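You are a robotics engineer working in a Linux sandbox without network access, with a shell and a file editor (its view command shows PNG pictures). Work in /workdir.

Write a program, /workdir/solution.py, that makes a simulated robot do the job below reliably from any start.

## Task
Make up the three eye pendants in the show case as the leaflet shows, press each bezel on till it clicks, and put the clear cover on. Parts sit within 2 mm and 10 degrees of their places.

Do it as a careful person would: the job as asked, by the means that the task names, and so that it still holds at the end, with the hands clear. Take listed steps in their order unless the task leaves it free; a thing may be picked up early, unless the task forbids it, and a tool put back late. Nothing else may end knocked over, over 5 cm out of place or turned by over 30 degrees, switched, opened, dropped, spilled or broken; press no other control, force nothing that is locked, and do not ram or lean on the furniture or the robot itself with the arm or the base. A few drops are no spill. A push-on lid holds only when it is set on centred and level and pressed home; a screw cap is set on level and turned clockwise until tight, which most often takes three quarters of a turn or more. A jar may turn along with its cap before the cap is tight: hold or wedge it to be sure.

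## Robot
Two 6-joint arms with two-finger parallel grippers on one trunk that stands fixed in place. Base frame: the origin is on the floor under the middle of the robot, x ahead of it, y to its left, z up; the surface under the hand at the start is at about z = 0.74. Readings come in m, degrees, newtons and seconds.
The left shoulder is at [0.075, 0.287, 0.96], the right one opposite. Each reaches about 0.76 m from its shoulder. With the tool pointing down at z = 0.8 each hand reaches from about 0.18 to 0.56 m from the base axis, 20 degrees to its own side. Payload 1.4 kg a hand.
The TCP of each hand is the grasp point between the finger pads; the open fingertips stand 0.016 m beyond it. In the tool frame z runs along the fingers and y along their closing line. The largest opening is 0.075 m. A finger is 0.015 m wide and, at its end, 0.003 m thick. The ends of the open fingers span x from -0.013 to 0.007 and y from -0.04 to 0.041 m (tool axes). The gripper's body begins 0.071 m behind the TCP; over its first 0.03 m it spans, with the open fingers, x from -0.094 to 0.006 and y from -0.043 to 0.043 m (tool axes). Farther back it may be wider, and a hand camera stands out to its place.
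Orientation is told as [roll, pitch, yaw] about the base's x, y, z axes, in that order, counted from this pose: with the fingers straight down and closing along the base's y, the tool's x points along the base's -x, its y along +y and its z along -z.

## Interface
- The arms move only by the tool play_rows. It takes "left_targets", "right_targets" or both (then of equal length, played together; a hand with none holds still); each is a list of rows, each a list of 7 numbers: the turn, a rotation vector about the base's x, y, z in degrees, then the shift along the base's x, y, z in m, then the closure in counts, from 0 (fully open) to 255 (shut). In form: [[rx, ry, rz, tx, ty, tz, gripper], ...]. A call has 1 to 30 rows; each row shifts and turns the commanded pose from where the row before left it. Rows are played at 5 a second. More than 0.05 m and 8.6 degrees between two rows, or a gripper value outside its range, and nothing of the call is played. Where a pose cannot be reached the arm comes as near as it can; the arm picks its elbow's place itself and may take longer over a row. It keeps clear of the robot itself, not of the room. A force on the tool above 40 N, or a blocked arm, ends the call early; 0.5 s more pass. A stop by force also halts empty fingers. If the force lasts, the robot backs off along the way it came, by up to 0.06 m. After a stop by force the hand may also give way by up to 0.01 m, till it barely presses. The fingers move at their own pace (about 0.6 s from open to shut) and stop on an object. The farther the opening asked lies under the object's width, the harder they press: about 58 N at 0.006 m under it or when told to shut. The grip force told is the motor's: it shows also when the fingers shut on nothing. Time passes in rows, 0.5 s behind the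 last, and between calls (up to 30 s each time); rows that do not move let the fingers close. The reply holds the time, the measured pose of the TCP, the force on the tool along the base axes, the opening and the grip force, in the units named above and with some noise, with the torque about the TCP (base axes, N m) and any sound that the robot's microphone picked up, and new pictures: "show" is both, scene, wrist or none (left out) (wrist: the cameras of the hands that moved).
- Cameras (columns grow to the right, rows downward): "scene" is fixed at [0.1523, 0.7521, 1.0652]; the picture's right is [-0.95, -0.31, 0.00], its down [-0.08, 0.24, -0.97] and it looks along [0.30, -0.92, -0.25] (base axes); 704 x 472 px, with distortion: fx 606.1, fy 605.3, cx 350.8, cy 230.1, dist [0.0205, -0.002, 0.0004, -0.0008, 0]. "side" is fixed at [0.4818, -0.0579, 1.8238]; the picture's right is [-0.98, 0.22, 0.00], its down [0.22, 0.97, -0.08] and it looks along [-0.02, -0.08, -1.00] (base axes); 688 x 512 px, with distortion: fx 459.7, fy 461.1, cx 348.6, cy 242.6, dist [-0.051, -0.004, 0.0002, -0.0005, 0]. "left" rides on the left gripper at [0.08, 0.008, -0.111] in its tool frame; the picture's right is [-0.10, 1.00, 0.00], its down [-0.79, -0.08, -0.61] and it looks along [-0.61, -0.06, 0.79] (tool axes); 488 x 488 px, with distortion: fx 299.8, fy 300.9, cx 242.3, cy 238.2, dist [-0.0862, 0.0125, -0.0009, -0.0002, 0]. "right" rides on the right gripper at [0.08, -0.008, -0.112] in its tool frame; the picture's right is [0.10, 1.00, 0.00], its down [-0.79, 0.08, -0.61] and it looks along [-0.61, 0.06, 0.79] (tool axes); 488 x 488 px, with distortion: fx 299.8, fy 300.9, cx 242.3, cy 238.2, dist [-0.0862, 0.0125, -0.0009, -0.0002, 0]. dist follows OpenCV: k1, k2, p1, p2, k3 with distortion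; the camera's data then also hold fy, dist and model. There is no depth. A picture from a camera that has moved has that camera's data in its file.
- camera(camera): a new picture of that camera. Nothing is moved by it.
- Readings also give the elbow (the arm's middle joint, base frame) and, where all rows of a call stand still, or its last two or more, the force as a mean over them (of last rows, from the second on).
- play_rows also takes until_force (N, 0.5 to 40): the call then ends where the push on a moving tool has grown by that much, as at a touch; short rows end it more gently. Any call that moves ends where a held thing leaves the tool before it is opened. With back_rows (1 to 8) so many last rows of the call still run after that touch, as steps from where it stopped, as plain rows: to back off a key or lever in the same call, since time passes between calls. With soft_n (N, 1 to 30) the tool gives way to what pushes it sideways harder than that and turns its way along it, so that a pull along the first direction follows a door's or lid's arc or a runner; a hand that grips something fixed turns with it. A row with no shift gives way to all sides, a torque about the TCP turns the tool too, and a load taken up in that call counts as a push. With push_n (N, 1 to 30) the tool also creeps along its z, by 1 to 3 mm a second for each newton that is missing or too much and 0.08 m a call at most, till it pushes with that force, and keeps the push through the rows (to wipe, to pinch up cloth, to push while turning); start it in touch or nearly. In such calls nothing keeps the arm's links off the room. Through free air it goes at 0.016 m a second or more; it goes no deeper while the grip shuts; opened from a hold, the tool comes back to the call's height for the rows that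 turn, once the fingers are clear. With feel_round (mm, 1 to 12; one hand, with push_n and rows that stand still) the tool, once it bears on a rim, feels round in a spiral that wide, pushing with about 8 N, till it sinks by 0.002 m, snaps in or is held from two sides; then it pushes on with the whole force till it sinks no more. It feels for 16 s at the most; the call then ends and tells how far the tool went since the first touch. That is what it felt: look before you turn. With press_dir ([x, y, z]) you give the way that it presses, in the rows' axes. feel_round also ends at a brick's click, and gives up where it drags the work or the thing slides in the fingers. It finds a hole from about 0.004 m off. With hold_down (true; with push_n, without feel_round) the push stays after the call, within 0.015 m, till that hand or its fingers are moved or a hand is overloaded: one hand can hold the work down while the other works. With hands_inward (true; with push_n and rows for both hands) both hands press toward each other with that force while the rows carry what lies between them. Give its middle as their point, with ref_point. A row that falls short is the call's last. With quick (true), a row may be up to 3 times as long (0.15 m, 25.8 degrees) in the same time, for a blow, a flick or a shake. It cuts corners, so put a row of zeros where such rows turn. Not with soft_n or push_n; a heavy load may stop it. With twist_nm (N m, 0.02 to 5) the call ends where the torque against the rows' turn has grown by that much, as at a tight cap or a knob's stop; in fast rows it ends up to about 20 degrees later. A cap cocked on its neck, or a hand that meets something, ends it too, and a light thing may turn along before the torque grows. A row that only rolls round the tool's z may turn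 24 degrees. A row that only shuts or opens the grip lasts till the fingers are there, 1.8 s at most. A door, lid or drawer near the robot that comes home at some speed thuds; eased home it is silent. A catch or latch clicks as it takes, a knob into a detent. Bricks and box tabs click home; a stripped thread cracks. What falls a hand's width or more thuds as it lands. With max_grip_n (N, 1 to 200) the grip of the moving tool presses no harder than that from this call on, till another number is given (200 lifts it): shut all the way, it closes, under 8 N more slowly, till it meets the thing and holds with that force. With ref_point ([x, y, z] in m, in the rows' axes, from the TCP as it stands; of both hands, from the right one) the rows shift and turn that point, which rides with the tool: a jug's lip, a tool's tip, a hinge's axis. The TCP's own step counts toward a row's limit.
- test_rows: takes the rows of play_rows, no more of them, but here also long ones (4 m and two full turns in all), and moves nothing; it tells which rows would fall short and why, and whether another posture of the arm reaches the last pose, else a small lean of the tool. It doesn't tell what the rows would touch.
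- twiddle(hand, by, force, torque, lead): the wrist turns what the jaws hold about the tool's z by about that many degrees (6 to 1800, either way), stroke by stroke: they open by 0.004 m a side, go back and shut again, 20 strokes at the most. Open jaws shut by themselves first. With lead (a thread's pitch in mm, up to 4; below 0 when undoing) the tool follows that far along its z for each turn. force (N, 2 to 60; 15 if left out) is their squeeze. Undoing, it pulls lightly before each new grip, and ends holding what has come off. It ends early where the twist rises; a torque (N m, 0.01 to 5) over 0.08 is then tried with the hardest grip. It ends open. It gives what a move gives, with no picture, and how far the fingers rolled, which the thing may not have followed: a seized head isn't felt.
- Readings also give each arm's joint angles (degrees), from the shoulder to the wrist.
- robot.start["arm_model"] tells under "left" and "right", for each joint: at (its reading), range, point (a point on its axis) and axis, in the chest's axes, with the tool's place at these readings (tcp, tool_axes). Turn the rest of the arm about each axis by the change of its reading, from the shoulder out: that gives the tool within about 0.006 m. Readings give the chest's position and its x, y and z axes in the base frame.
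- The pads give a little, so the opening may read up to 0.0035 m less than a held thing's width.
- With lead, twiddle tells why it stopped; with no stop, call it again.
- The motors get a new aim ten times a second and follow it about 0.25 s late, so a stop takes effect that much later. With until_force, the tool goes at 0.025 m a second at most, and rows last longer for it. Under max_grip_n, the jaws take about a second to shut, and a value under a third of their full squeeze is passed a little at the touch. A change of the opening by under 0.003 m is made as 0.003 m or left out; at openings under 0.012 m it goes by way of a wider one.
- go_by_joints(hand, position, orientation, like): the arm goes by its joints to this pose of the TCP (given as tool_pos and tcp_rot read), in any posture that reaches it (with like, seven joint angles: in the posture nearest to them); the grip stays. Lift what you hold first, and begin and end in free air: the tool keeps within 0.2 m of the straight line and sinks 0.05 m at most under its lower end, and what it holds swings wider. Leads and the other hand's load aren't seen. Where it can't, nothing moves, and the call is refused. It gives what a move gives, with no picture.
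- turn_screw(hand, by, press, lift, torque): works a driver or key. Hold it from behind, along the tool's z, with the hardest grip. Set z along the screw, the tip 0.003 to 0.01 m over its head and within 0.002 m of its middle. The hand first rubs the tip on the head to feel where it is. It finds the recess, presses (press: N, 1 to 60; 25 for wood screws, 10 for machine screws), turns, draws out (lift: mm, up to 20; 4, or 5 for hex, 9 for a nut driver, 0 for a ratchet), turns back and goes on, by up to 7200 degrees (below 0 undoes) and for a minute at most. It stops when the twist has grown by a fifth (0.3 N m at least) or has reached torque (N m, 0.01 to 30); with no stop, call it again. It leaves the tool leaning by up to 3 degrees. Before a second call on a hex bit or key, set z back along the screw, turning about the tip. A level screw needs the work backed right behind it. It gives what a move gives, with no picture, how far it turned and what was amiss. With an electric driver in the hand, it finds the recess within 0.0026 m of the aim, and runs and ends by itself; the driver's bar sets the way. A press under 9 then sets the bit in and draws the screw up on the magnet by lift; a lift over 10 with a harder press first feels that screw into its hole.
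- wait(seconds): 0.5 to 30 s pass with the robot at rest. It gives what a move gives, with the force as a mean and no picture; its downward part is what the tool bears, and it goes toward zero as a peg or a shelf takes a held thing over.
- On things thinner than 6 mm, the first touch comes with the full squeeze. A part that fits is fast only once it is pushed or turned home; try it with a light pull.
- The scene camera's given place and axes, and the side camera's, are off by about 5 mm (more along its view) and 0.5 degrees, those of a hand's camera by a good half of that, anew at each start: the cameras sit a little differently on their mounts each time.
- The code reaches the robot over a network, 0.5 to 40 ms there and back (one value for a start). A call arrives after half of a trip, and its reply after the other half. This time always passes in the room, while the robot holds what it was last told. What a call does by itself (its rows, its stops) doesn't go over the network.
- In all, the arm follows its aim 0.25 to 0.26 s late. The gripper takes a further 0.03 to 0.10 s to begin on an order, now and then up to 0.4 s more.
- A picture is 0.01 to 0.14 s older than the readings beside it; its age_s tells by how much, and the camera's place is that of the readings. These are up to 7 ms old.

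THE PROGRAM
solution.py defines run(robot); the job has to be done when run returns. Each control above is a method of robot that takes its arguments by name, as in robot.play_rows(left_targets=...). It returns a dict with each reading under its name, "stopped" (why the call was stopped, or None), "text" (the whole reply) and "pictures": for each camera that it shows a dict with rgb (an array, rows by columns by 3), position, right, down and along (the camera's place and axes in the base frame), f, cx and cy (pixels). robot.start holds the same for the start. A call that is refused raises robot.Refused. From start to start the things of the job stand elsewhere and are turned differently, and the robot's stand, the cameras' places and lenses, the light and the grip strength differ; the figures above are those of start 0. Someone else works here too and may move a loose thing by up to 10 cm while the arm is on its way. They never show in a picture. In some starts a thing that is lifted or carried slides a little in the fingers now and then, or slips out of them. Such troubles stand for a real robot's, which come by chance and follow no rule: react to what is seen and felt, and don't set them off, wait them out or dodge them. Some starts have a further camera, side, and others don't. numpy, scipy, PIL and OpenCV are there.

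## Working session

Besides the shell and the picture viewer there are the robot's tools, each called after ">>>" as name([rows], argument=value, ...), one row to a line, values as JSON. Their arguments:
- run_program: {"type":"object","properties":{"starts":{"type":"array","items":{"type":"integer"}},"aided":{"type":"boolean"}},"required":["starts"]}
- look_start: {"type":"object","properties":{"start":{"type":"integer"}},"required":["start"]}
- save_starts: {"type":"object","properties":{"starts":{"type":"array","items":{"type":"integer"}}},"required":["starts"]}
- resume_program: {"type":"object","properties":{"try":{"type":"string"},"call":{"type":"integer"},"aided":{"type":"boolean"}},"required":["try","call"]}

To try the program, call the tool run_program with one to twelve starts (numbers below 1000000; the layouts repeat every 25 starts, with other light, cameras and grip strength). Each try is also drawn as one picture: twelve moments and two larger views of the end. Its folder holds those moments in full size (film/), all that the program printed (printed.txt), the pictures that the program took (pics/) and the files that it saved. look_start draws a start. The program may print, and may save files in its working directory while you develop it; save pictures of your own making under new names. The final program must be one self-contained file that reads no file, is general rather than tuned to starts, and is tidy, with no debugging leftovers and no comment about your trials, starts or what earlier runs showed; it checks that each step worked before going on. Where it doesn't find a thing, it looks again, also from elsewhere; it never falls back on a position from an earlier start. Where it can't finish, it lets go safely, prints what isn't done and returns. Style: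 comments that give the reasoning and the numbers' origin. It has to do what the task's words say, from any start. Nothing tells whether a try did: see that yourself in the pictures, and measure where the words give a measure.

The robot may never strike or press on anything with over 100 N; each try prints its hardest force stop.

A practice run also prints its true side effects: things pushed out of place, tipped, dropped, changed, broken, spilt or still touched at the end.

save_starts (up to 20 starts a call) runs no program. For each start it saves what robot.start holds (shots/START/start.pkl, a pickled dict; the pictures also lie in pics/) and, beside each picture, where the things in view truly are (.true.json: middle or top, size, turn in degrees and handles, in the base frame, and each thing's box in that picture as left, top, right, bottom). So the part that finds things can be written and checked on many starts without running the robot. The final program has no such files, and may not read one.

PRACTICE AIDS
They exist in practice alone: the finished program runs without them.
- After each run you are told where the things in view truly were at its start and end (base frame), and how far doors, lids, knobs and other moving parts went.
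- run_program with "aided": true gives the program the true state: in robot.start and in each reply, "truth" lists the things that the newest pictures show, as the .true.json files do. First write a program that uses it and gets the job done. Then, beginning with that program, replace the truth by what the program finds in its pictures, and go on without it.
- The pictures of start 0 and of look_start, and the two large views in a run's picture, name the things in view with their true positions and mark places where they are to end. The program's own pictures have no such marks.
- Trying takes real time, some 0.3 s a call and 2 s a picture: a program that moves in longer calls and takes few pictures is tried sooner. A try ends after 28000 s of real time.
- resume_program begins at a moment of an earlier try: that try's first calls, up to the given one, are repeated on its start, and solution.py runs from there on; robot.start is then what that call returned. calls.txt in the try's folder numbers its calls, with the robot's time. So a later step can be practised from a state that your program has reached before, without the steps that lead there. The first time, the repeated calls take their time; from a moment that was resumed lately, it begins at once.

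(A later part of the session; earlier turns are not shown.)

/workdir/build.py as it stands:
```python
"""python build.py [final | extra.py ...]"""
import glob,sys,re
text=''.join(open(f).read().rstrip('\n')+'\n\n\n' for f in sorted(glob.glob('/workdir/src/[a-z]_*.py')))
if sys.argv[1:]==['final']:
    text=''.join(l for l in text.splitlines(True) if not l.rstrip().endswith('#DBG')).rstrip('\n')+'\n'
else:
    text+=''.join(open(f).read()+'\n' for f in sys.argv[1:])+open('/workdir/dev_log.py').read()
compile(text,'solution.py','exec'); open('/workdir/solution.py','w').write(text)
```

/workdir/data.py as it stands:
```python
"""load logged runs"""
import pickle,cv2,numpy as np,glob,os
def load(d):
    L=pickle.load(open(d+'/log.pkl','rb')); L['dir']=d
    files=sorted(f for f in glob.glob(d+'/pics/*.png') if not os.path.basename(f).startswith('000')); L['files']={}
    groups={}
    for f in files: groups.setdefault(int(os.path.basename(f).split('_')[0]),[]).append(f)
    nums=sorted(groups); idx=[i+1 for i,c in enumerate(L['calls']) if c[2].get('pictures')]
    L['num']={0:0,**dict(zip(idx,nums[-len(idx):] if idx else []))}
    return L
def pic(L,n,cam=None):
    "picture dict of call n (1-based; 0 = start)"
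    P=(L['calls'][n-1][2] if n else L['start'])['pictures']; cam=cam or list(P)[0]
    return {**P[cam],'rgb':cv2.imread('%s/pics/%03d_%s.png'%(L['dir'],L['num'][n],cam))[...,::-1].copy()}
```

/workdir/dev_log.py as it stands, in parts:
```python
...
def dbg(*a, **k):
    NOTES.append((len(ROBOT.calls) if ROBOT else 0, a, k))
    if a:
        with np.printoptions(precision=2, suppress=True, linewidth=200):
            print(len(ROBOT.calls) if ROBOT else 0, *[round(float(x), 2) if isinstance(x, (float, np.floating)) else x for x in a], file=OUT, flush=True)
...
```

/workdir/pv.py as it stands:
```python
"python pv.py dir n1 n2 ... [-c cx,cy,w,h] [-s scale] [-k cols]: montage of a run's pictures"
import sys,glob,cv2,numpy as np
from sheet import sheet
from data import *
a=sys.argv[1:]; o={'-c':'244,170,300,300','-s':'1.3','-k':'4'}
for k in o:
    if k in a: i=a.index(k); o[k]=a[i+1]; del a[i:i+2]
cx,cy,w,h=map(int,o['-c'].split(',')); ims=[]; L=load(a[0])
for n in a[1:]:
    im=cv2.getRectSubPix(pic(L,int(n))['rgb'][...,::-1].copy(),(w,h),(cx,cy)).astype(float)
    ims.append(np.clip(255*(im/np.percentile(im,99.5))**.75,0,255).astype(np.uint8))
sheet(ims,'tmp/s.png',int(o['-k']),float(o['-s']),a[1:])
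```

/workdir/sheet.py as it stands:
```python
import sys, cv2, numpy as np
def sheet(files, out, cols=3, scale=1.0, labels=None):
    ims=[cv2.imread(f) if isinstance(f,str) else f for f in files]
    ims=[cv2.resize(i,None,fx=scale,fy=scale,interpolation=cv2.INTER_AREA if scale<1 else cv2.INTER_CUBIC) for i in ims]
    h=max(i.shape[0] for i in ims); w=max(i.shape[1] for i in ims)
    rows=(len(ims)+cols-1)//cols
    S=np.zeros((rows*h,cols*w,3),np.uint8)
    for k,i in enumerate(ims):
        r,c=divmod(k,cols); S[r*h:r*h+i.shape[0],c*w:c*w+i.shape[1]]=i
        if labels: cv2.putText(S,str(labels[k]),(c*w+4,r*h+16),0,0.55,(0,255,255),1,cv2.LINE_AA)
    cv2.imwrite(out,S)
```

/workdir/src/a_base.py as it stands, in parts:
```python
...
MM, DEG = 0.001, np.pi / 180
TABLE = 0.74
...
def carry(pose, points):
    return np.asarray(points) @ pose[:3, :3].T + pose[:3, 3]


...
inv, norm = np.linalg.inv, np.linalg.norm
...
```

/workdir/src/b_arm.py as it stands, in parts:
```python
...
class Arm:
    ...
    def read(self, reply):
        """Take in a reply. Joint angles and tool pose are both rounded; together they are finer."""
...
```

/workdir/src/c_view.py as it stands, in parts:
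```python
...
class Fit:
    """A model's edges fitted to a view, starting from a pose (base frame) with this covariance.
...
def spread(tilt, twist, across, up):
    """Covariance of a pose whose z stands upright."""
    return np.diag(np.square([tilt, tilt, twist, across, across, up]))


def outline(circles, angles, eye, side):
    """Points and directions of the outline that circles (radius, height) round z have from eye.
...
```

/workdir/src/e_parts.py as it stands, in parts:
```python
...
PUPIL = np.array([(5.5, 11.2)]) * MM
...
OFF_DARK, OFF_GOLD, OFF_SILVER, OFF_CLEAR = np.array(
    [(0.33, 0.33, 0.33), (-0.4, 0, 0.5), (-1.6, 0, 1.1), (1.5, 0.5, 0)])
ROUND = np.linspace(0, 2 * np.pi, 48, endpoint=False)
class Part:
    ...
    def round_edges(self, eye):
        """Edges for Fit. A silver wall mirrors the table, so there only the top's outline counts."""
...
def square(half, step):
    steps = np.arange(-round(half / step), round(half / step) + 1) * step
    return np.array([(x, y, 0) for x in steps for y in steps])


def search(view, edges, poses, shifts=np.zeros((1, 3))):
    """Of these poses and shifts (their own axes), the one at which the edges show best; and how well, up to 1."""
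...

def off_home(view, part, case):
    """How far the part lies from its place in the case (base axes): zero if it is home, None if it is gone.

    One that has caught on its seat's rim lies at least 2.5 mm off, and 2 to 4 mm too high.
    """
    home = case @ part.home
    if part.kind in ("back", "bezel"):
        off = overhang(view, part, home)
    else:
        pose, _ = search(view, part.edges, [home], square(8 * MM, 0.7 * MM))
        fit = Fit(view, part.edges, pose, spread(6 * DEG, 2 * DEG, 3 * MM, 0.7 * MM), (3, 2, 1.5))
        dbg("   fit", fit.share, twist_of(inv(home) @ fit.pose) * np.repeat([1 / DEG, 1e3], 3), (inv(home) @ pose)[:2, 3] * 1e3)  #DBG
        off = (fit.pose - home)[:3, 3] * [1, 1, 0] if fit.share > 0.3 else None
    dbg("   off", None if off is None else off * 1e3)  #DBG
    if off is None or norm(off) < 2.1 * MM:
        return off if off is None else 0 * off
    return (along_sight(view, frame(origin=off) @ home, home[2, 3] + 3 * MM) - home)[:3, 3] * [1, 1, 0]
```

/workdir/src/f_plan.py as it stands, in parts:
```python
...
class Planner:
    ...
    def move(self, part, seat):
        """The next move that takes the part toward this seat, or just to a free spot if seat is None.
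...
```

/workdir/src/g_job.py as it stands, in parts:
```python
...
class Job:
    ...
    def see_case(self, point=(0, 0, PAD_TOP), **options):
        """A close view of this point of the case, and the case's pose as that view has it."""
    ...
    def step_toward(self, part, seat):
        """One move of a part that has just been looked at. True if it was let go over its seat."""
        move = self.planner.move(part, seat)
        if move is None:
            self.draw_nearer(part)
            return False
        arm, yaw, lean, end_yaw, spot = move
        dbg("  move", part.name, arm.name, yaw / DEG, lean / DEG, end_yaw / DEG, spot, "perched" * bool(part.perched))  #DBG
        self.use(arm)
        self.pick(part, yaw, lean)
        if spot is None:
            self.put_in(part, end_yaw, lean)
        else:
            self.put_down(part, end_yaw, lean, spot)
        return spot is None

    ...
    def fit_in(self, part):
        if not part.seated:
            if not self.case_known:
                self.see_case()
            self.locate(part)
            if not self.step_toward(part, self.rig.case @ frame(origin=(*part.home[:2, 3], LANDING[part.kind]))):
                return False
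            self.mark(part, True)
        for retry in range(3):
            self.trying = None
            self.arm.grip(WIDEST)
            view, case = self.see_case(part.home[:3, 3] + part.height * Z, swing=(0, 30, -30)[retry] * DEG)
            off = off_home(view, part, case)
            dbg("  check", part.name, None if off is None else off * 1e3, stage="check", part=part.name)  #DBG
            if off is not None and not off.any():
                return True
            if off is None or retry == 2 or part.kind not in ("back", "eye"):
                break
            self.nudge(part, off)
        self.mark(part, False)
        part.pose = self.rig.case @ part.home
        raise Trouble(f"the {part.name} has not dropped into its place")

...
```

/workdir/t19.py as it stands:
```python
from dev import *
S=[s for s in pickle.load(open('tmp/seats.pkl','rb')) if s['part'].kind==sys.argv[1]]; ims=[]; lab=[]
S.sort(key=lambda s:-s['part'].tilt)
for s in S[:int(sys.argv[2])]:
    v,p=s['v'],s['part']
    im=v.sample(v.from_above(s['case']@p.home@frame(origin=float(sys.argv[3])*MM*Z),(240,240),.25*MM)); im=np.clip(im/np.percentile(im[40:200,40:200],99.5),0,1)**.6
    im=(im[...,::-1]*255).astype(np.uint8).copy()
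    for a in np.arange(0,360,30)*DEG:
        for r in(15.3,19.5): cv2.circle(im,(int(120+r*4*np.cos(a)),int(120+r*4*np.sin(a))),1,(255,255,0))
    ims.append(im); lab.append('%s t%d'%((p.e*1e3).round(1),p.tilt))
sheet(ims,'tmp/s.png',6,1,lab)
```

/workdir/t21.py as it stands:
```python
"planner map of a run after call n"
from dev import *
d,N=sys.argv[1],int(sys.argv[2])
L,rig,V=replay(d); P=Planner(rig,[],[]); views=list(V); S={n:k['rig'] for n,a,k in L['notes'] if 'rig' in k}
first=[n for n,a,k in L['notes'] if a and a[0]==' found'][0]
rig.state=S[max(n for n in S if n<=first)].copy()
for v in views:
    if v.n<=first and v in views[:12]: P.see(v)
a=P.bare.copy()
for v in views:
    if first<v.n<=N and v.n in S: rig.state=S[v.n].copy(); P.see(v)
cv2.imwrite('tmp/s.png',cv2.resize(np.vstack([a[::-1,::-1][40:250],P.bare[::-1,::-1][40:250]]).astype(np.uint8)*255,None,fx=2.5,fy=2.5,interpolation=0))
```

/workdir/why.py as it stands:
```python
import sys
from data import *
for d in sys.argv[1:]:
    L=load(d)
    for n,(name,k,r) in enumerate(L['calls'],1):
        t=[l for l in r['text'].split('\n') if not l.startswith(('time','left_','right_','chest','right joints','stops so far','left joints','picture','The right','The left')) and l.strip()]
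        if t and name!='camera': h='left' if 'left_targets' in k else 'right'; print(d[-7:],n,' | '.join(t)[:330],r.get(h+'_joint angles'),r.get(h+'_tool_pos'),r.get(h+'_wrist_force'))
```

View /workdir/tmp/s.png

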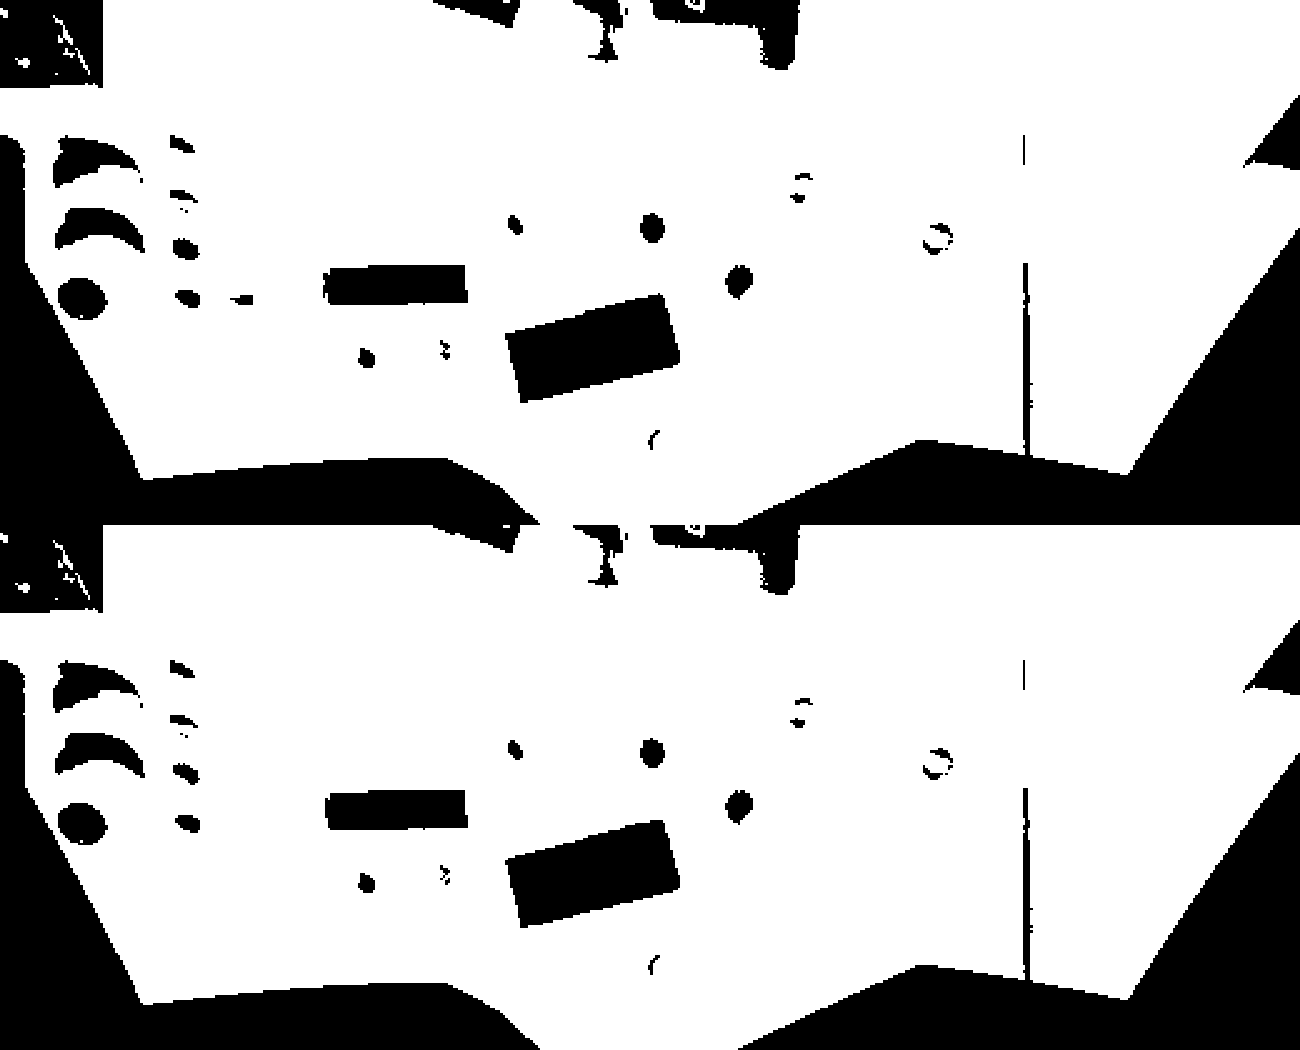

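```bash
cd /workdir; python - <<'E'
s=open('src/e_parts.py').read()
i=s.index('def off_home')
s=s[:i]+'''def top_shift(view, part, home):
    """How far an eye's pupil or the cover's knob is seen from its place, or None if it is not there."""
    def edges(eye):
        return (*outline(PUPIL, ROUND, eye, 1), np.tile(OFF_DARK, (len(ROUND), 1))) if part.kind == "eye" else part.round_edges(eye)

    pose, _ = search(view, edges, [home], square(10 * MM, 0.7 * MM))
    fit = Fit(view, edges, pose, spread(1e-3, 1e-3, 3 * MM, 0.01 * MM), (2, 1.5))
    dbg("   top", fit.share, _)  #DBG
    return (fit.pose - home)[:3, 3] if fit.share > 0.5 else None


def off_home(part, looks):
    """How far the part lies from its place in the case (base axes): zero if it is home, None if it is gone.

    looks are two (view, pose of the case) from different sides: in one alone, a part that lies too high
    and too near would seem to be in place.
    """
    system, shifts = [0.1 * Z], [0]
    for view, case in looks:
        home = case @ part.home
        shift = (overhang if part.kind in ("back", "bezel") else top_shift)(view, part, home)
        if shift is None:
            return None
        ray = carry(home, part.height * Z) - view.pose[:3, 3]
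        system += list(np.c_[np.eye(2), -ray[:2] / ray[2]])
        shifts += list(shift[:2])
    off = np.linalg.lstsq(system, shifts, rcond=None)[0]
    dbg("   off", off * 1e3, np.array(shifts[1:]) * 1e3, np.array(system)[1:, 2])  #DBG
    # One that has caught on its seat's rim is at least 2 mm off and 2 mm too high.
    return off * [1, 1, 0] * (norm(off[:2]) + off[2] > 3 * MM)
'''
open('src/e_parts.py','w').write(s)
s=open('src/g_job.py').read()
s=s.replace('''            view, case = self.see_case(part.home[:3, 3] + part.height * Z, swing=(0, 30, -30)[retry] * DEG)
            off = off_home(view, part, case)
''','''            off = off_home(part, [self.see_case(part.home[:3, 3] + part.height * Z, swing=swing, lean=10 * DEG)
                                  for swing in (-50 * DEG, 50 * DEG)])
''')
s=s.replace('''        move = self.planner.move(part, seat)
''','''        move = self.planner.move(part, seat)
        dbg(heights=np.uint8(self.planner.heights * 1e3), at=part.pose)  #DBG
''')
open('src/g_job.py','w').write(s)
E
python build.py
```

```text
(no output)
```

>>> run_program(starts=[9,12], aided=true)

```text
start 9: the program ran to its end; ended at 1576 s after 1184 calls; force stops 0; side effects: none; picture: runs/019_start9/film.png
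truly, at the start (base frame, m): show case middle [0.377, 0.059, 0.755], turned 103.0 degrees; locket back middle [0.452, -0.114, 0.744], turned 102.0 degrees; locket eye middle [0.372, 0.327, 0.746], turned 29.0 degrees; locket back middle [0.499, -0.23, 0.744], turned 13.0 degrees; locket eye middle [0.381, 0.234, 0.746], turned -145.0 degrees; locket back middle [0.524, -0.013, 0.744], turned -49.0 degrees; locket eye middle [0.529, 0.147, 0.746], turned -50.0 degrees; case cover middle [0.676, 0.368, 0.766], turned 122.0 degrees; snap bezel middle [0.566, -0.189, 0.745], turned 78.0 degrees; snap bezel middle [0.264, -0.02, 0.745], turned 137.0 degrees; snap bezel middle [0.502, -0.347, 0.745], turned -146.0 degrees; drying board middle [0.46, 0.285, 0.747], turned -90.0 degrees
truly, at the end (base frame, m): show case middle [0.378, 0.059, 0.755], turned 103.0 degrees; locket back middle [0.39, 0.005, 0.77], turned 102.0 degrees; locket eye middle [0.394, 0.006, 0.778], turned -11.0 degrees; locket back middle [0.376, 0.059, 0.77], turned 103.0 degrees; locket eye middle [0.381, 0.06, 0.778], turned -178.0 degrees; locket back middle [0.363, 0.113, 0.77], turned 104.0 degrees; locket eye middle [0.368, 0.114, 0.778], turned -60.0 degrees; case cover middle [0.676, 0.368, 0.766], turned 122.0 degrees; snap bezel middle [0.394, 0.006, 0.776], turned 107.0 degrees; snap bezel middle [0.381, 0.059, 0.777], turned 168.0 degrees; snap bezel middle [0.502, -0.347, 0.745], turned -146.0 degrees; drying board middle [0.46, 0.285, 0.747], turned -90.0 degrees; clay horn middle [0.45, 0.53, 0.76], turned -90.0 degrees; clay horn middle [0.508, 0.53, 0.76], turned -90.0 degrees; clay horn middle [0.566, 0.53, 0.76], turned -90.0 degrees; dragon eye middle [0.45, 0.655,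 0.75], turned -65.0 degrees
Stopped, because the right arm was stopped: stopped in row 4 (right hand): the arm was blocked (forearm on something outside); the commanded pose is now the measured one. Not done: silver bezel, black bezel, cover.

start 12: the program ran to its end; ended at 1102 s after 731 calls; force stops 0; side effects: none; picture: runs/019_start12/film.png
truly, at the start (base frame, m): show case middle [0.506, 0.008, 0.755], turned 11.0 degrees; locket back middle [0.476, -0.406, 0.744], turned 162.0 degrees; locket eye middle [0.56, 0.114, 0.746], turned -157.0 degrees; locket back middle [0.515, -0.279, 0.744], turned 180.0 degrees; locket eye middle [0.468, 0.304, 0.746], turned 75.0 degrees; locket back middle [0.381, -0.342, 0.744], turned -118.0 degrees; locket eye middle [0.372, 0.114, 0.746], turned -68.0 degrees; case cover middle [0.606, 0.276, 0.766], turned -83.0 degrees; snap bezel middle [0.558, -0.109, 0.745], turned -36.0 degrees; snap bezel middle [0.425, -0.238, 0.745], turned -174.0 degrees; snap bezel middle [0.556, -0.2, 0.745], turned -30.0 degrees; drying board middle [0.46, 0.185, 0.747], turned -90.0 degrees; clay horn middle [0.45, 0.43, 0.76], turned -90.0 degrees; clay horn middle [0.508, 0.43, 0.76], turned -90.0 degrees; clay horn middle [0.566, 0.43, 0.76], turned -90.0 degrees
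truly, at the end (base frame, m): show case middle [0.506, 0.008, 0.755], turned 11.0 degrees; locket back middle [0.451, -0.001, 0.77], turned 12.0 degrees; locket eye middle [0.452, -0.006, 0.778], turned -175.0 degrees; locket back middle [0.505, 0.009, 0.77], turned 16.0 degrees; locket eye middle [0.506, 0.004, 0.778], turned 45.0 degrees; locket back middle [0.559, 0.021, 0.773], turned 24.0 degrees; locket eye middle [0.561, 0.016, 0.78], turned -107.0 degrees; case cover middle [0.606, 0.276, 0.766], turned -83.0 degrees; snap bezel middle [0.452, -0.006, 0.776], turned -16.0 degrees; snap bezel middle [0.531, -0.109, 0.745], turned -102.0 degrees; snap bezel middle [0.556, -0.2, 0.745], turned -30.0 degrees; clay horn middle [0.45, 0.43, 0.76], turned -90.0 degrees; clay horn middle [0.508, 0.43, 0.76], turned -90.0 degrees; drying board middle [0.46, 0.185, 0.747], turned -90.0 degrees; dragon eye middle [0.45, 0.555, 0.75], turned -65.0 degrees; clay horn middle [0.566, 0.43, 0.76], turned -90.0 degrees
Stopped, because no move brought it there. Not done: silver bezel, black bezel, cover.
```

```bash
cd /workdir; cat > o.sh <<'E'
#!/bin/bash
# o.sh dir [pattern] : condensed log
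grep -E "${2:-TROUBLE|CRASH|  move|check|press |drag|cpu|stretch}" $1/out.txt | sed -E 's/ +/ /g; s/the commanded pose is now the measured one//' | cut -c1-${3:-150}
E
chmod +x o.sh; ./o.sh runs/019_start9 | head -60; echo; ./o.sh runs/019_start12 | head -70
```

```text
59 move gold back right 30.0 15.0 30.0 None 
92 check gold back [-0. 0. 0.]
95 move silver back right 330.0 20.0 60.0 None 
118 check silver back [ 0. -0. 0.]
121 move black back right 30.0 30.0 50.0 [ 0.34 -0.08 0.74] 
140 move black back left 250.0 20.0 20.0 None 
170 check black back [-0. -0. -0.]
173 move green eye left 10.0 20.0 320.0 None 
207 check green eye [-0. -0. 0.]
210 move blue eye left 350.0 15.0 320.0 None 
232 check blue eye [-0. -0. 0.]
235 move orange eye left 340.0 10.0 330.0 None 
261 check orange eye [-0. -0. 0.]
265 move gold bezel right 10.0 25.0 40.0 None 
294 check gold bezel [-0. -0. 0.]
294 press gold bezel
305 press 22 1 [-2.4 -1.6 22.8]
310 move silver bezel left 290.0 30.0 320.0 None 
343 check silver bezel [0.46 0.51 0. ]
343 TROUBLE the silver bezel has not dropped into its place
383 TROUBLE the right arm was stopped: stopped in row 4 (right hand): the arm was blocked (forearm on something outside); 
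443 TROUBLE the right arm was stopped: stopped in row 4 (right hand): the arm was blocked; 
503 TROUBLE the right arm was stopped: stopped in row 4 (right hand): the arm was blocked (hand on something outside); 
505 TROUBLE the right arm was stopped: stopped in row 4 (right hand): the arm was blocked; 
585 TROUBLE the right arm was stopped: stopped in row 5 (right hand): the arm was blocked (hand on something outside); 
645 TROUBLE the right arm was stopped: stopped in row 4 (right hand): the arm was blocked (hand on something outside); 
705 TROUBLE the right arm was stopped: stopped in row 4 (right hand): the arm was blocked; 
763 TROUBLE the right arm was stopped: stopped in row 16 (right hand): the arm was blocked (forearm on something outside); 
823 TROUBLE the right arm was stopped: stopped in row 4 (right hand): the arm was blocked; 
883 TROUBLE the right arm was stopped: stopped in row 4 (right hand): the arm was blocked; 
943 TROUBLE the right arm was stopped: stopped in row 4 (right hand): the arm was blocked (hand on something outside); 
1003 TROUBLE the right arm was stopped: stopped in row 3 (right hand): the arm was blocked (forearm on something outside); 
1063 TROUBLE the right arm was stopped: stopped in row 4 (right hand): the arm was blocked (forearm on something outside); 
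1123 TROUBLE the right arm was stopped: stopped in row 4 (right hand): the arm was blocked (forearm on something outside); 
1183 TROUBLE the right arm was stopped: stopped in row 4 (right hand): the arm was blocked (forearm on something outside); 
1184 cpu 113.03

59 move gold back right 270.0 5.0 120.0 None 
82 check gold back [-0.7 -0.83 0. ]
92 drag 1 -0.06
93 drag 2 0.56
94 drag 3 7.39
101 check gold back [-0. -0. 0.]
104 move silver back right 270.0 20.0 100.0 None 
136 check silver back [-0. -0. 0.]
139 move black back right 290.0 30.0 60.0 None 
160 check black back [-0. 0. 0.]
164 move green eye left 340.0 20.0 320.0 None 
190 check green eye [0. 0. 0.]
193 move blue eye left 0.0 20.0 330.0 None 
216 check blue eye [-0. -0. 0.]
219 move orange eye left 330.0 30.0 330.0 None 
263 TROUBLE the orange eye does not come down in its place
273 move orange eye left 340.0 30.0 290.0 None 
308 check orange eye [ 0. -0. 0.]
312 move gold bezel right 20.0 30.0 40.0 None 
334 check gold bezel [ 0. -0. 0.]
334 press gold bezel
344 press 16 1 [-2.5 -1.7 19.5]
349 move silver bezel right 10.0 20.0 40.0 None 
370 check silver bezel [-0.63 0.44 0. ]
370 TROUBLE the silver bezel has not dropped into its place
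377 move silver bezel right 40.0 20.0 20.0 [ 0.52 -0.12 0.74] perched
386 TROUBLE the jaws shut to 47 mm, which is not the silver bezel
392 move silver bezel left 330.0 20.0 310.0 [ 0.37 -0.08 0.74] perched
411 move silver bezel left 310.0 20.0 330.0 None 
438 check silver bezel [-1.45 -2.09 0. ]
438 TROUBLE the silver bezel has not dropped into its place
443 move silver bezel left 330.0 20.0 340.0 [0.56 0.12 0.74] perched
450 TROUBLE the left arm was stopped: stopped in row 1 (left hand): the held thing left the tool; 
456 move silver bezel right 350.0 20.0 20.0 [ 0.52 -0.12 0.74] perched
478 move silver bezel right 20.0 30.0 350.0 None 
504 check silver bezel [0.75 2.08 0. ]
504 TROUBLE the silver bezel has not dropped into its place
509 move silver bezel right 350.0 20.0 20.0 [ 0.52 -0.12 0.74] perched
526 move silver bezel right 20.0 25.0 350.0 None 
551 check silver bezel [-0.73 1.4 0. ]
551 TROUBLE the silver bezel has not dropped into its place
556 move silver bezel right 350.0 20.0 20.0 [ 0.52 -0.12 0.74] perched
573 move silver bezel right 20.0 20.0 350.0 None 
598 check silver bezel [-0.46 1.11 0. ]
598 TROUBLE the silver bezel has not dropped into its place
603 move silver bezel right 350.0 20.0 20.0 [ 0.52 -0.12 0.74] perched
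621 move silver bezel right 20.0 30.0 350.0 None 
656 check silver bezel [-0.43 0.66 0. ]
656 TROUBLE the silver bezel has not dropped into its place
661 move silver bezel right 350.0 20.0 20.0 [ 0.52 -0.12 0.74] perched
679 move silver bezel right 20.0 20.0 350.0 None 
711 check silver bezel [-1.19 0.14 0. ]
711 TROUBLE the silver bezel has not dropped into its place
716 move silver bezel right 350.0 20.0 20.0 [ 0.52 -0.12 0.74] perched
731 cpu 51.23
```

```bash
cd /workdir; python why.py runs/019_start9 | grep blocked | head -3 | cut -c1-420; python - <<'E'
from sheet import sheet
import glob
sheet([glob.glob('shots/%d/pics/*side*.png'%k)[0] for k in (9,12,0,3,13,21)],'tmp/s.png',3,.7,[9,12,0,3,13,21])
E
```

```text
_start9 383 the right forearm leant on something, up to 24 N | stopped in row 4 (right hand): the arm was blocked (forearm on something outside); the commanded pose is now the measured one [-17.3, 16.5, 0.0, 85.2, 80.2, 80.7, -3.6] [0.3488, -0.3646, 0.985] [-0.6, 0.0, 0.6]
_start9 443 the right forearm leant on something, up to 31 N | stopped in row 4 (right hand): the arm was blocked; the commanded pose is now the measured one [-16.8, 19.5, 0.0, 80.6, 82.9, 80.9, -3.9] [0.3575, -0.3657, 0.9891] [1.5, 0.3, 1.4]
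_start9 503 the right forearm leant on something, up to 25 N | stopped in row 4 (right hand): the arm was blocked (hand on something outside); the commanded pose is now the measured one [-16.6, 20.4, 0.0, 78.7, 83.5, 80.4, -2.6] [0.3632, -0.3636, 0.9919] [-0.1, 0.8, -0.2]
```

View /workdir/tmp/s.png

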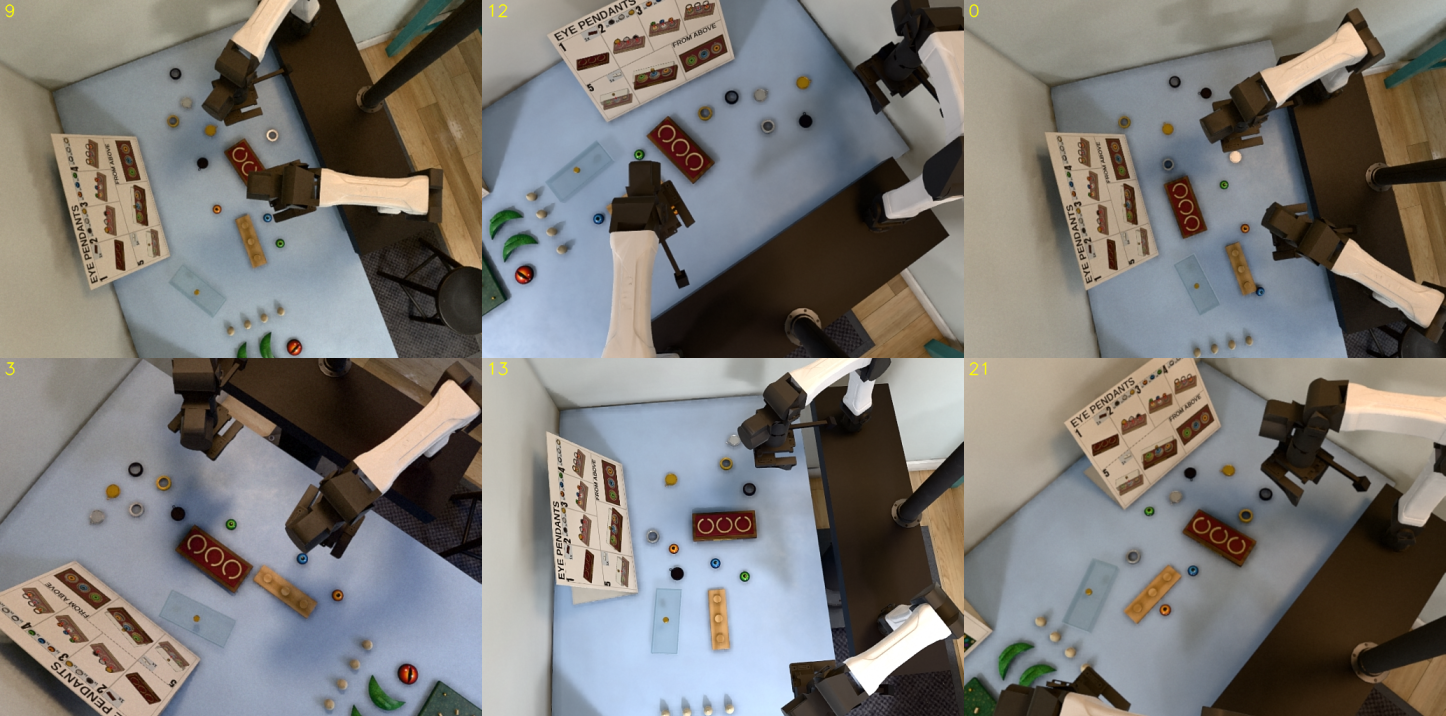

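```bash
cd /workdir; python - <<'E'
import json,glob,pickle,numpy as np
for k in range(25):
    T={}
    for f in glob.glob('shots/%d/pics/*.true.json'%k)+glob.glob('shots/%d/*.true.json'%k):
        j=json.load(open(f)); j=j if isinstance(j,list) else j.get('things',j.get('truth'))
        for t in j: T[(t['name'],tuple(t.get('centre',t.get('middle'))))]=t
    b=[c for n,c in T if n=='drying board']; P=[c for n,c in T if n.startswith(('locket','snap','case c','show'))]
    S=pickle.load(open('shots/%d/start.pkl'%k,'rb'))
    ymin=min(c[1] for c in P)
    print(k,b[0][:2] if b else None,'wall %.3f'%(b[0][1]-.738),'rightmost %.3f gap %.3f'%(ymin,ymin-b[0][1]+.738),'leftmost %.3f'%max(c[1] for c in P),'hand y',S['right_tool_pos'][1],end=' | ' if k%2==0 else '\n')
E
echo; python why.py runs/01[2-9]_* 2>/dev/null | grep -i "lean" | cut -c1-110 | awk '{print $1}' | sort | uniq -c; python why.py runs/019_start9 | grep -v "arm was blocked" | cut -c1-200 | head; python why.py runs/019_start12 | cut -c1-200 | head -20
```

```text
0 (0.424, 0.198) wall -0.540 rightmost -0.467 gap 0.073 leftmost 0.284 hand y -0.2154 | 1 (0.46, 0.285) wall -0.453 rightmost -0.244 gap 0.209 leftmost 0.374 hand y -0.0878
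2 (0.518, 0.324) wall -0.414 rightmost -0.356 gap 0.058 leftmost 0.426 hand y -0.1031 | 3 (0.51, 0.235) wall -0.503 rightmost -0.302 gap 0.201 leftmost 0.352 hand y -0.1061
4 (0.436, 0.299) wall -0.439 rightmost -0.292 gap 0.147 leftmost 0.412 hand y -0.1079 | 5 (0.487, 0.299) wall -0.439 rightmost -0.251 gap 0.188 leftmost 0.357 hand y -0.0414
6 (0.46, 0.185) wall -0.553 rightmost -0.430 gap 0.123 leftmost 0.268 hand y -0.2309 | 7 (0.435, 0.254) wall -0.484 rightmost -0.383 gap 0.101 leftmost 0.312 hand y -0.1144
8 (0.42, 0.223) wall -0.515 rightmost -0.401 gap 0.114 leftmost 0.275 hand y -0.1852 | 9 (0.46, 0.285) wall -0.453 rightmost -0.347 gap 0.106 leftmost 0.368 hand y -0.0977
10 (0.511, 0.242) wall -0.496 rightmost -0.314 gap 0.182 leftmost 0.309 hand y -0.1254 | 11 (0.471, 0.226) wall -0.512 rightmost -0.308 gap 0.204 leftmost 0.304 hand y -0.1503
12 (0.46, 0.185) wall -0.553 rightmost -0.406 gap 0.147 leftmost 0.304 hand y -0.4471 | 13 (0.51, 0.235) wall -0.503 rightmost -0.331 gap 0.172 leftmost 0.231 hand y -0.1392
14 (0.46, 0.285) wall -0.453 rightmost -0.325 gap 0.128 leftmost 0.230 hand y -0.0878 | 15 (0.435, 0.213) wall -0.525 rightmost -0.385 gap 0.140 leftmost 0.254 hand y -0.2147
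16 (0.38, 0.064) wall -0.674 rightmost -0.405 gap 0.269 leftmost 0.262 hand y -0.1757 | 17 (0.425, 0.275) wall -0.463 rightmost -0.370 gap 0.093 leftmost 0.345 hand y -0.3913
18 (0.505, 0.209) wall -0.529 rightmost -0.372 gap 0.157 leftmost 0.209 hand y -0.2144 | 19 (0.46, 0.085) wall -0.653 rightmost -0.483 gap 0.170 leftmost 0.181 hand y -0.1975

     36 _start9
_start9 305 heard: snap [42.2, 57.1, 0.0, 61.8, 57.3, 89.8, 0.6] [0.3981, 0.0076, 0.7948] [-2.4, -1.6, 22.8]
_start9 381 the right forearm leant on something, up to 11 N [-18.1, 14.7, 0.0, 88.7, 75.3, 81.1, -3.7] [0.3529, -0.3717, 0.9775] [5.1, 18.8, 4.9]
_start9 441 the right forearm leant on something, up to 13 N [-17.9, 15.9, 0.0, 86.8, 75.9, 81.1, -4.3] [0.3586, -0.3728, 0.9784] [4.8, 19.0, 6.5]
_start9 445 the right forearm leant on something, up to 10 N [-16.4, 20.5, 0.0, 73.3, 82.7, 79.3, -3.4] [0.3862, -0.3666, 1.0104] [-0.1, 2.0, -1.2]
_start9 501 the right forearm leant on something, up to 8 N [-17.8, 16.2, 0.0, 85.8, 76.5, 80.9, -3.7] [0.3607, -0.3719, 0.9818] [5.7, 18.9, 6.6]
_start9 507 the right forearm leant on something, up to 5 N [-15.9, 23.4, 0.0, 66.5, 83.7, 77.9, -2.4] [0.4079, -0.365, 1.0224] [-0.7, 1.5, -1.5]
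_start9 587 the right forearm leant on something, up to 8 N [-18.0, 13.5, 0.0, 84.6, 84.7, 81.4, -1.0] [0.331, -0.3622, 1.0055] [-1.4, 4.0, -1.9]
_start9 643 the right forearm leant on something, up to 12 N [-17.8, 16.5, 0.0, 85.7, 76.4, 81.0, -4.1] [0.3611, -0.3729, 0.9802] [4.2, 20.1, 5.7]
_start9 647 the right forearm leant on something, up to 8 N [-16.5, 20.3, 0.0, 74.0, 83.1, 79.4, -3.4] [0.3819, -0.366, 1.0095] [-0.6, 2.2, -1.5]
_start9 703 the right forearm leant on something, up to 9 N [-17.9, 15.5, 0.0, 87.1, 76.0, 81.1, -4.0] [0.357, -0.3719, 0.9798] [6.3, 20.6, 6.9]
start12 344 heard: snap [38.8, 56.6, 0.0, 62.0, 47.8, 90.4, -3.9] [0.4504, 0.0089, 0.7966] [-2.5, -1.7, 19.5]
start12 450 stopped in row 1 (left hand): the held thing left the tool; the commanded pose is now the measured one [33.0, 60.7, 0.0, 56.9, 43.9, 90.6, 6.2] [0.5029, 0.0088, 0.7868] [0.2, 0.2, 1.2]Traceback (most recent call last):
  File "<stdin>", line 10, in <module>
IndexError: list index out of range
```

```bash
cd /workdir; cat > t22.py <<'E'
"wall from the overhead camera"
from dev import *
ims=[];lab=[]
for k in range(25):
    S=pickle.load(open('shots/%d/start.pkl'%k,'rb')); P=S['pictures']['side']
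    xs=np.arange(.15,.95,.004); ys=np.arange(-.75,-.2,.004)
    g=np.stack(np.broadcast_arrays(xs[:,None],ys[None],TABLE),-1)-P['position']
    c=g@np.array([P['right'],P['down'],P['along']]).T
    px=cv2.projectPoints(c.reshape(-1,3),np.zeros(3),np.zeros(3),np.array([[P['f'],0,P['cx']],[0,P['fy'],P['cy']],[0,0,1]]),np.array(P['dist'],float))[0].reshape(len(xs),len(ys),2).astype(np.float32)
    im=cv2.remap(P['rgb'][...,::-1].copy(),px,None,1); im=cv2.resize(im,None,fx=1.3,fy=1.3)
    for y in(-.7,-.6,-.5,-.4,-.3): u=int((y+.75)/.004*1.3); cv2.line(im,(u,20),(u,30),(0,0,255),1); cv2.line(im,(u,250),(u,260),(0,0,255),1)
    ims.append(im); lab.append(k)
sheet(ims,'tmp/s.png',9,1,lab)
E
python t22.py
```

```text
(no output)
```

View /workdir/tmp/s.png

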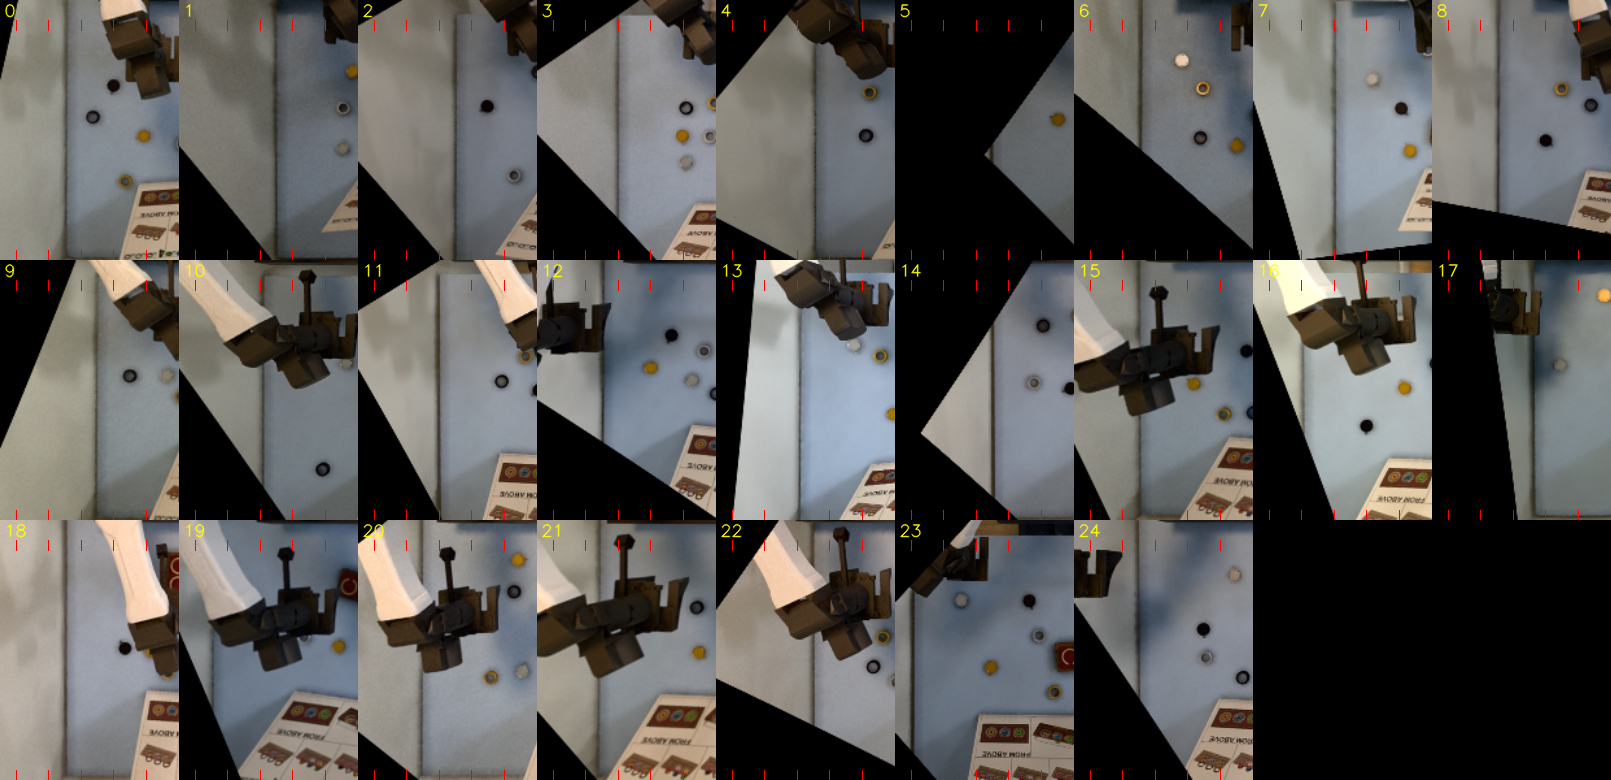

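```bash
cd /workdir; for d in runs/019_start9 runs/019_start12; do grep -E "   off|check" $d/out.txt | sed -E 's/ +/ /g' | awk '/ off/{o=$0} /check/{print o, $3,$4}' | cut -c1-130; done; awk '$1>=137 && $1<=160' runs/019_start12/out.txt | sed -E 's/ +/ /g' | cut -c1-150; python pv.py runs/019_start12 139 $(awk '$1>139 && $1<=160 && /track|in hand|still|check/{print $1}' runs/019_start12/out.txt) 368 370 -c 244,150,300,300 -s 1.3 -k 4
```

```text
92 off [-0.6 0.04 0.67] [-0.22 0.03 -0.67 0.34] [ 0.49 -0.06 -0.04 0.5 ] gold back
118 off [ 0.08 -0.32 1.13] [ 0.66 -0.36 -0.02 0.25] [ 0.5 -0.02 -0.08 0.5 ] silver back
170 off [-0.97 -0.95 -0.6 ] [-0.8 -0.75 -1.47 -0.95] [ 0.09 -0.51 0.45 0.18] black back
207 off [-0.44 -0.33 1.33] [-0.52 -0.94 0.29 -0.26] [ 0. -0.49 0.48 0.08] green eye
232 off [-0.03 -0.25 1. ] [-0.1 -0.68 0.55 -0.19] [ 0.04 -0.5 0.48 0.13] blue eye
261 off [-0.24 -0.71 0.95] [-0.18 -1.19 0.22 -0.54] [ 0.09 -0.5 0.46 0.18] orange eye
294 off [-0.55 -0.07 0.03] [-0.63 -0.17 -0.45 0.04] [ 0.5 -0.06 -0.03 0.51] gold bezel
343 off [0.46 0.51 2.87] [-0.02 -0.57 2.42 0.5 ] [ 0.05 -0.51 0.47 0.12] silver bezel
82 off [-0.7 -0.83 1.95] [-0.16 -1.42 -0.23 0.5 ] [ 0.5 -0.12 0.02 0.5 ] gold back
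101 off [-0.6 -0.27 1.56] [-0.1 -0.64 -0.29 0.72] [ 0.48 -0.11 0.04 0.51] gold back
136 off [-0.41 -0.03 1.34] [ 0.5 -0.06 -0.23 0.97] [0.73 0.04 0.09 0.68] silver back
160 off [-0.22 0.47 2.08] [1.72 0.33 0.75 2.77] [1.05 0.02 0.36 1.02] black back
190 off [0.3 0.3 0.92] [ 0.3 -0.27 0.87 0.42] [ 0.01 -0.63 0.6 0.14] green eye
216 off [-0.69 -0.07 0.95] [-0.72 -0.69 0.11 -0.2 ] [ 0.07 -0.74 0.74 -0.06] blue eye
308 off [ 0.54 -0.16 2.43] [ 1.25 -2.48 3.12 -0.22] [ 0.35 -0.99 1.01 0. ] orange eye
334 off [ 0.86 -0.04 0.64] [ 1.02 -0.25 1.05 0.41] [ 0.5 -0.12 0.03 0.51] gold bezel
370 off [-0.63 0.44 2.68] [ 1.12 -0.61 0.12 2.77] [ 0.83 -0.24 0.09 0.72] silver bezel
438 off [-1.45 -2.09 5.4 ] [ 0.67 -7.34 0.9 -0.44] [ 0.1 -0.73 0.73 0.07] silver bezel
504 off [0.75 2.08 3.76] [ 2.35 -0. 2.61 5.98] [ 0.82 -0.26 0.1 0.74] silver bezel
551 off [-0.73 1.4 2.91] [ 0.74 -0.13 0.6 4.36] [ 0.85 -0.26 0.11 0.75] silver bezel
598 off [-0.46 1.11 2.85] [ 0.92 -0.33 0.72 3.93] [ 0.82 -0.24 0.08 0.73] silver bezel
656 off [-0.43 0.66 2.66] [ 1.08 -0.47 0.45 3.07] [ 0.8 -0.24 0.09 0.72] silver bezel
711 off [-1.19 0.14 3.81] [ 1.32 -1.11 -0.33 3.38] [ 0.79 -0.22 0.09 0.74] silver bezel
139 examine black back 0.94 0.92 [ 367.73 -349.36 739.97] -120.0
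139 plan 4.79 pick 2.64
139 move black back right 290.0 30.0 60.0 None 
142 track 0.94 0.69 [0.3 1.91 2.9 ]
143 aim 0 [ 0.26 -0.21] 12.99
146 track 0.96 0.62 [-0.43 0.18 -0.44]
146 straddle [-0.35 0.63 -0.05] -0.6 1.82 [-0.2 0.6 2.7]
147 gripped 37.6 21.8
149 in hand 0.97 0.62 [-0.13 -0.15 -7. -0.28 0.23 0.04] 37.6
151 still 0.93 [ 0.03 -0.17 -0.03] 37.6
151 case 0.86 162 surprise 0.65 [ 0.13 0.21 0.02 0.08 -0.28 0.11]
152 aim 0 [0.32 0.25 0.32 0.25] 10.53
153 landed [ 0.51 -0.96 -1.15 0.51 -0.96 -1.15] [-2.6 -1.3 1.9]
158 case 0.89 114 surprise 0.88 [ 0.03 -0.18 0.16 0.87 0.87 0.5 ]
160 case 0.96 157 surprise 2.5 [ 0.46 -0.37 0.27 0.49 1.59 3.35]
160 off [-0.22 0.47 2.08] [1.72 0.33 0.75 2.77] [1.05 0.02 0.36 1.02]
160 check black back [-0. 0. 0.]
160 fit_in green eye
```

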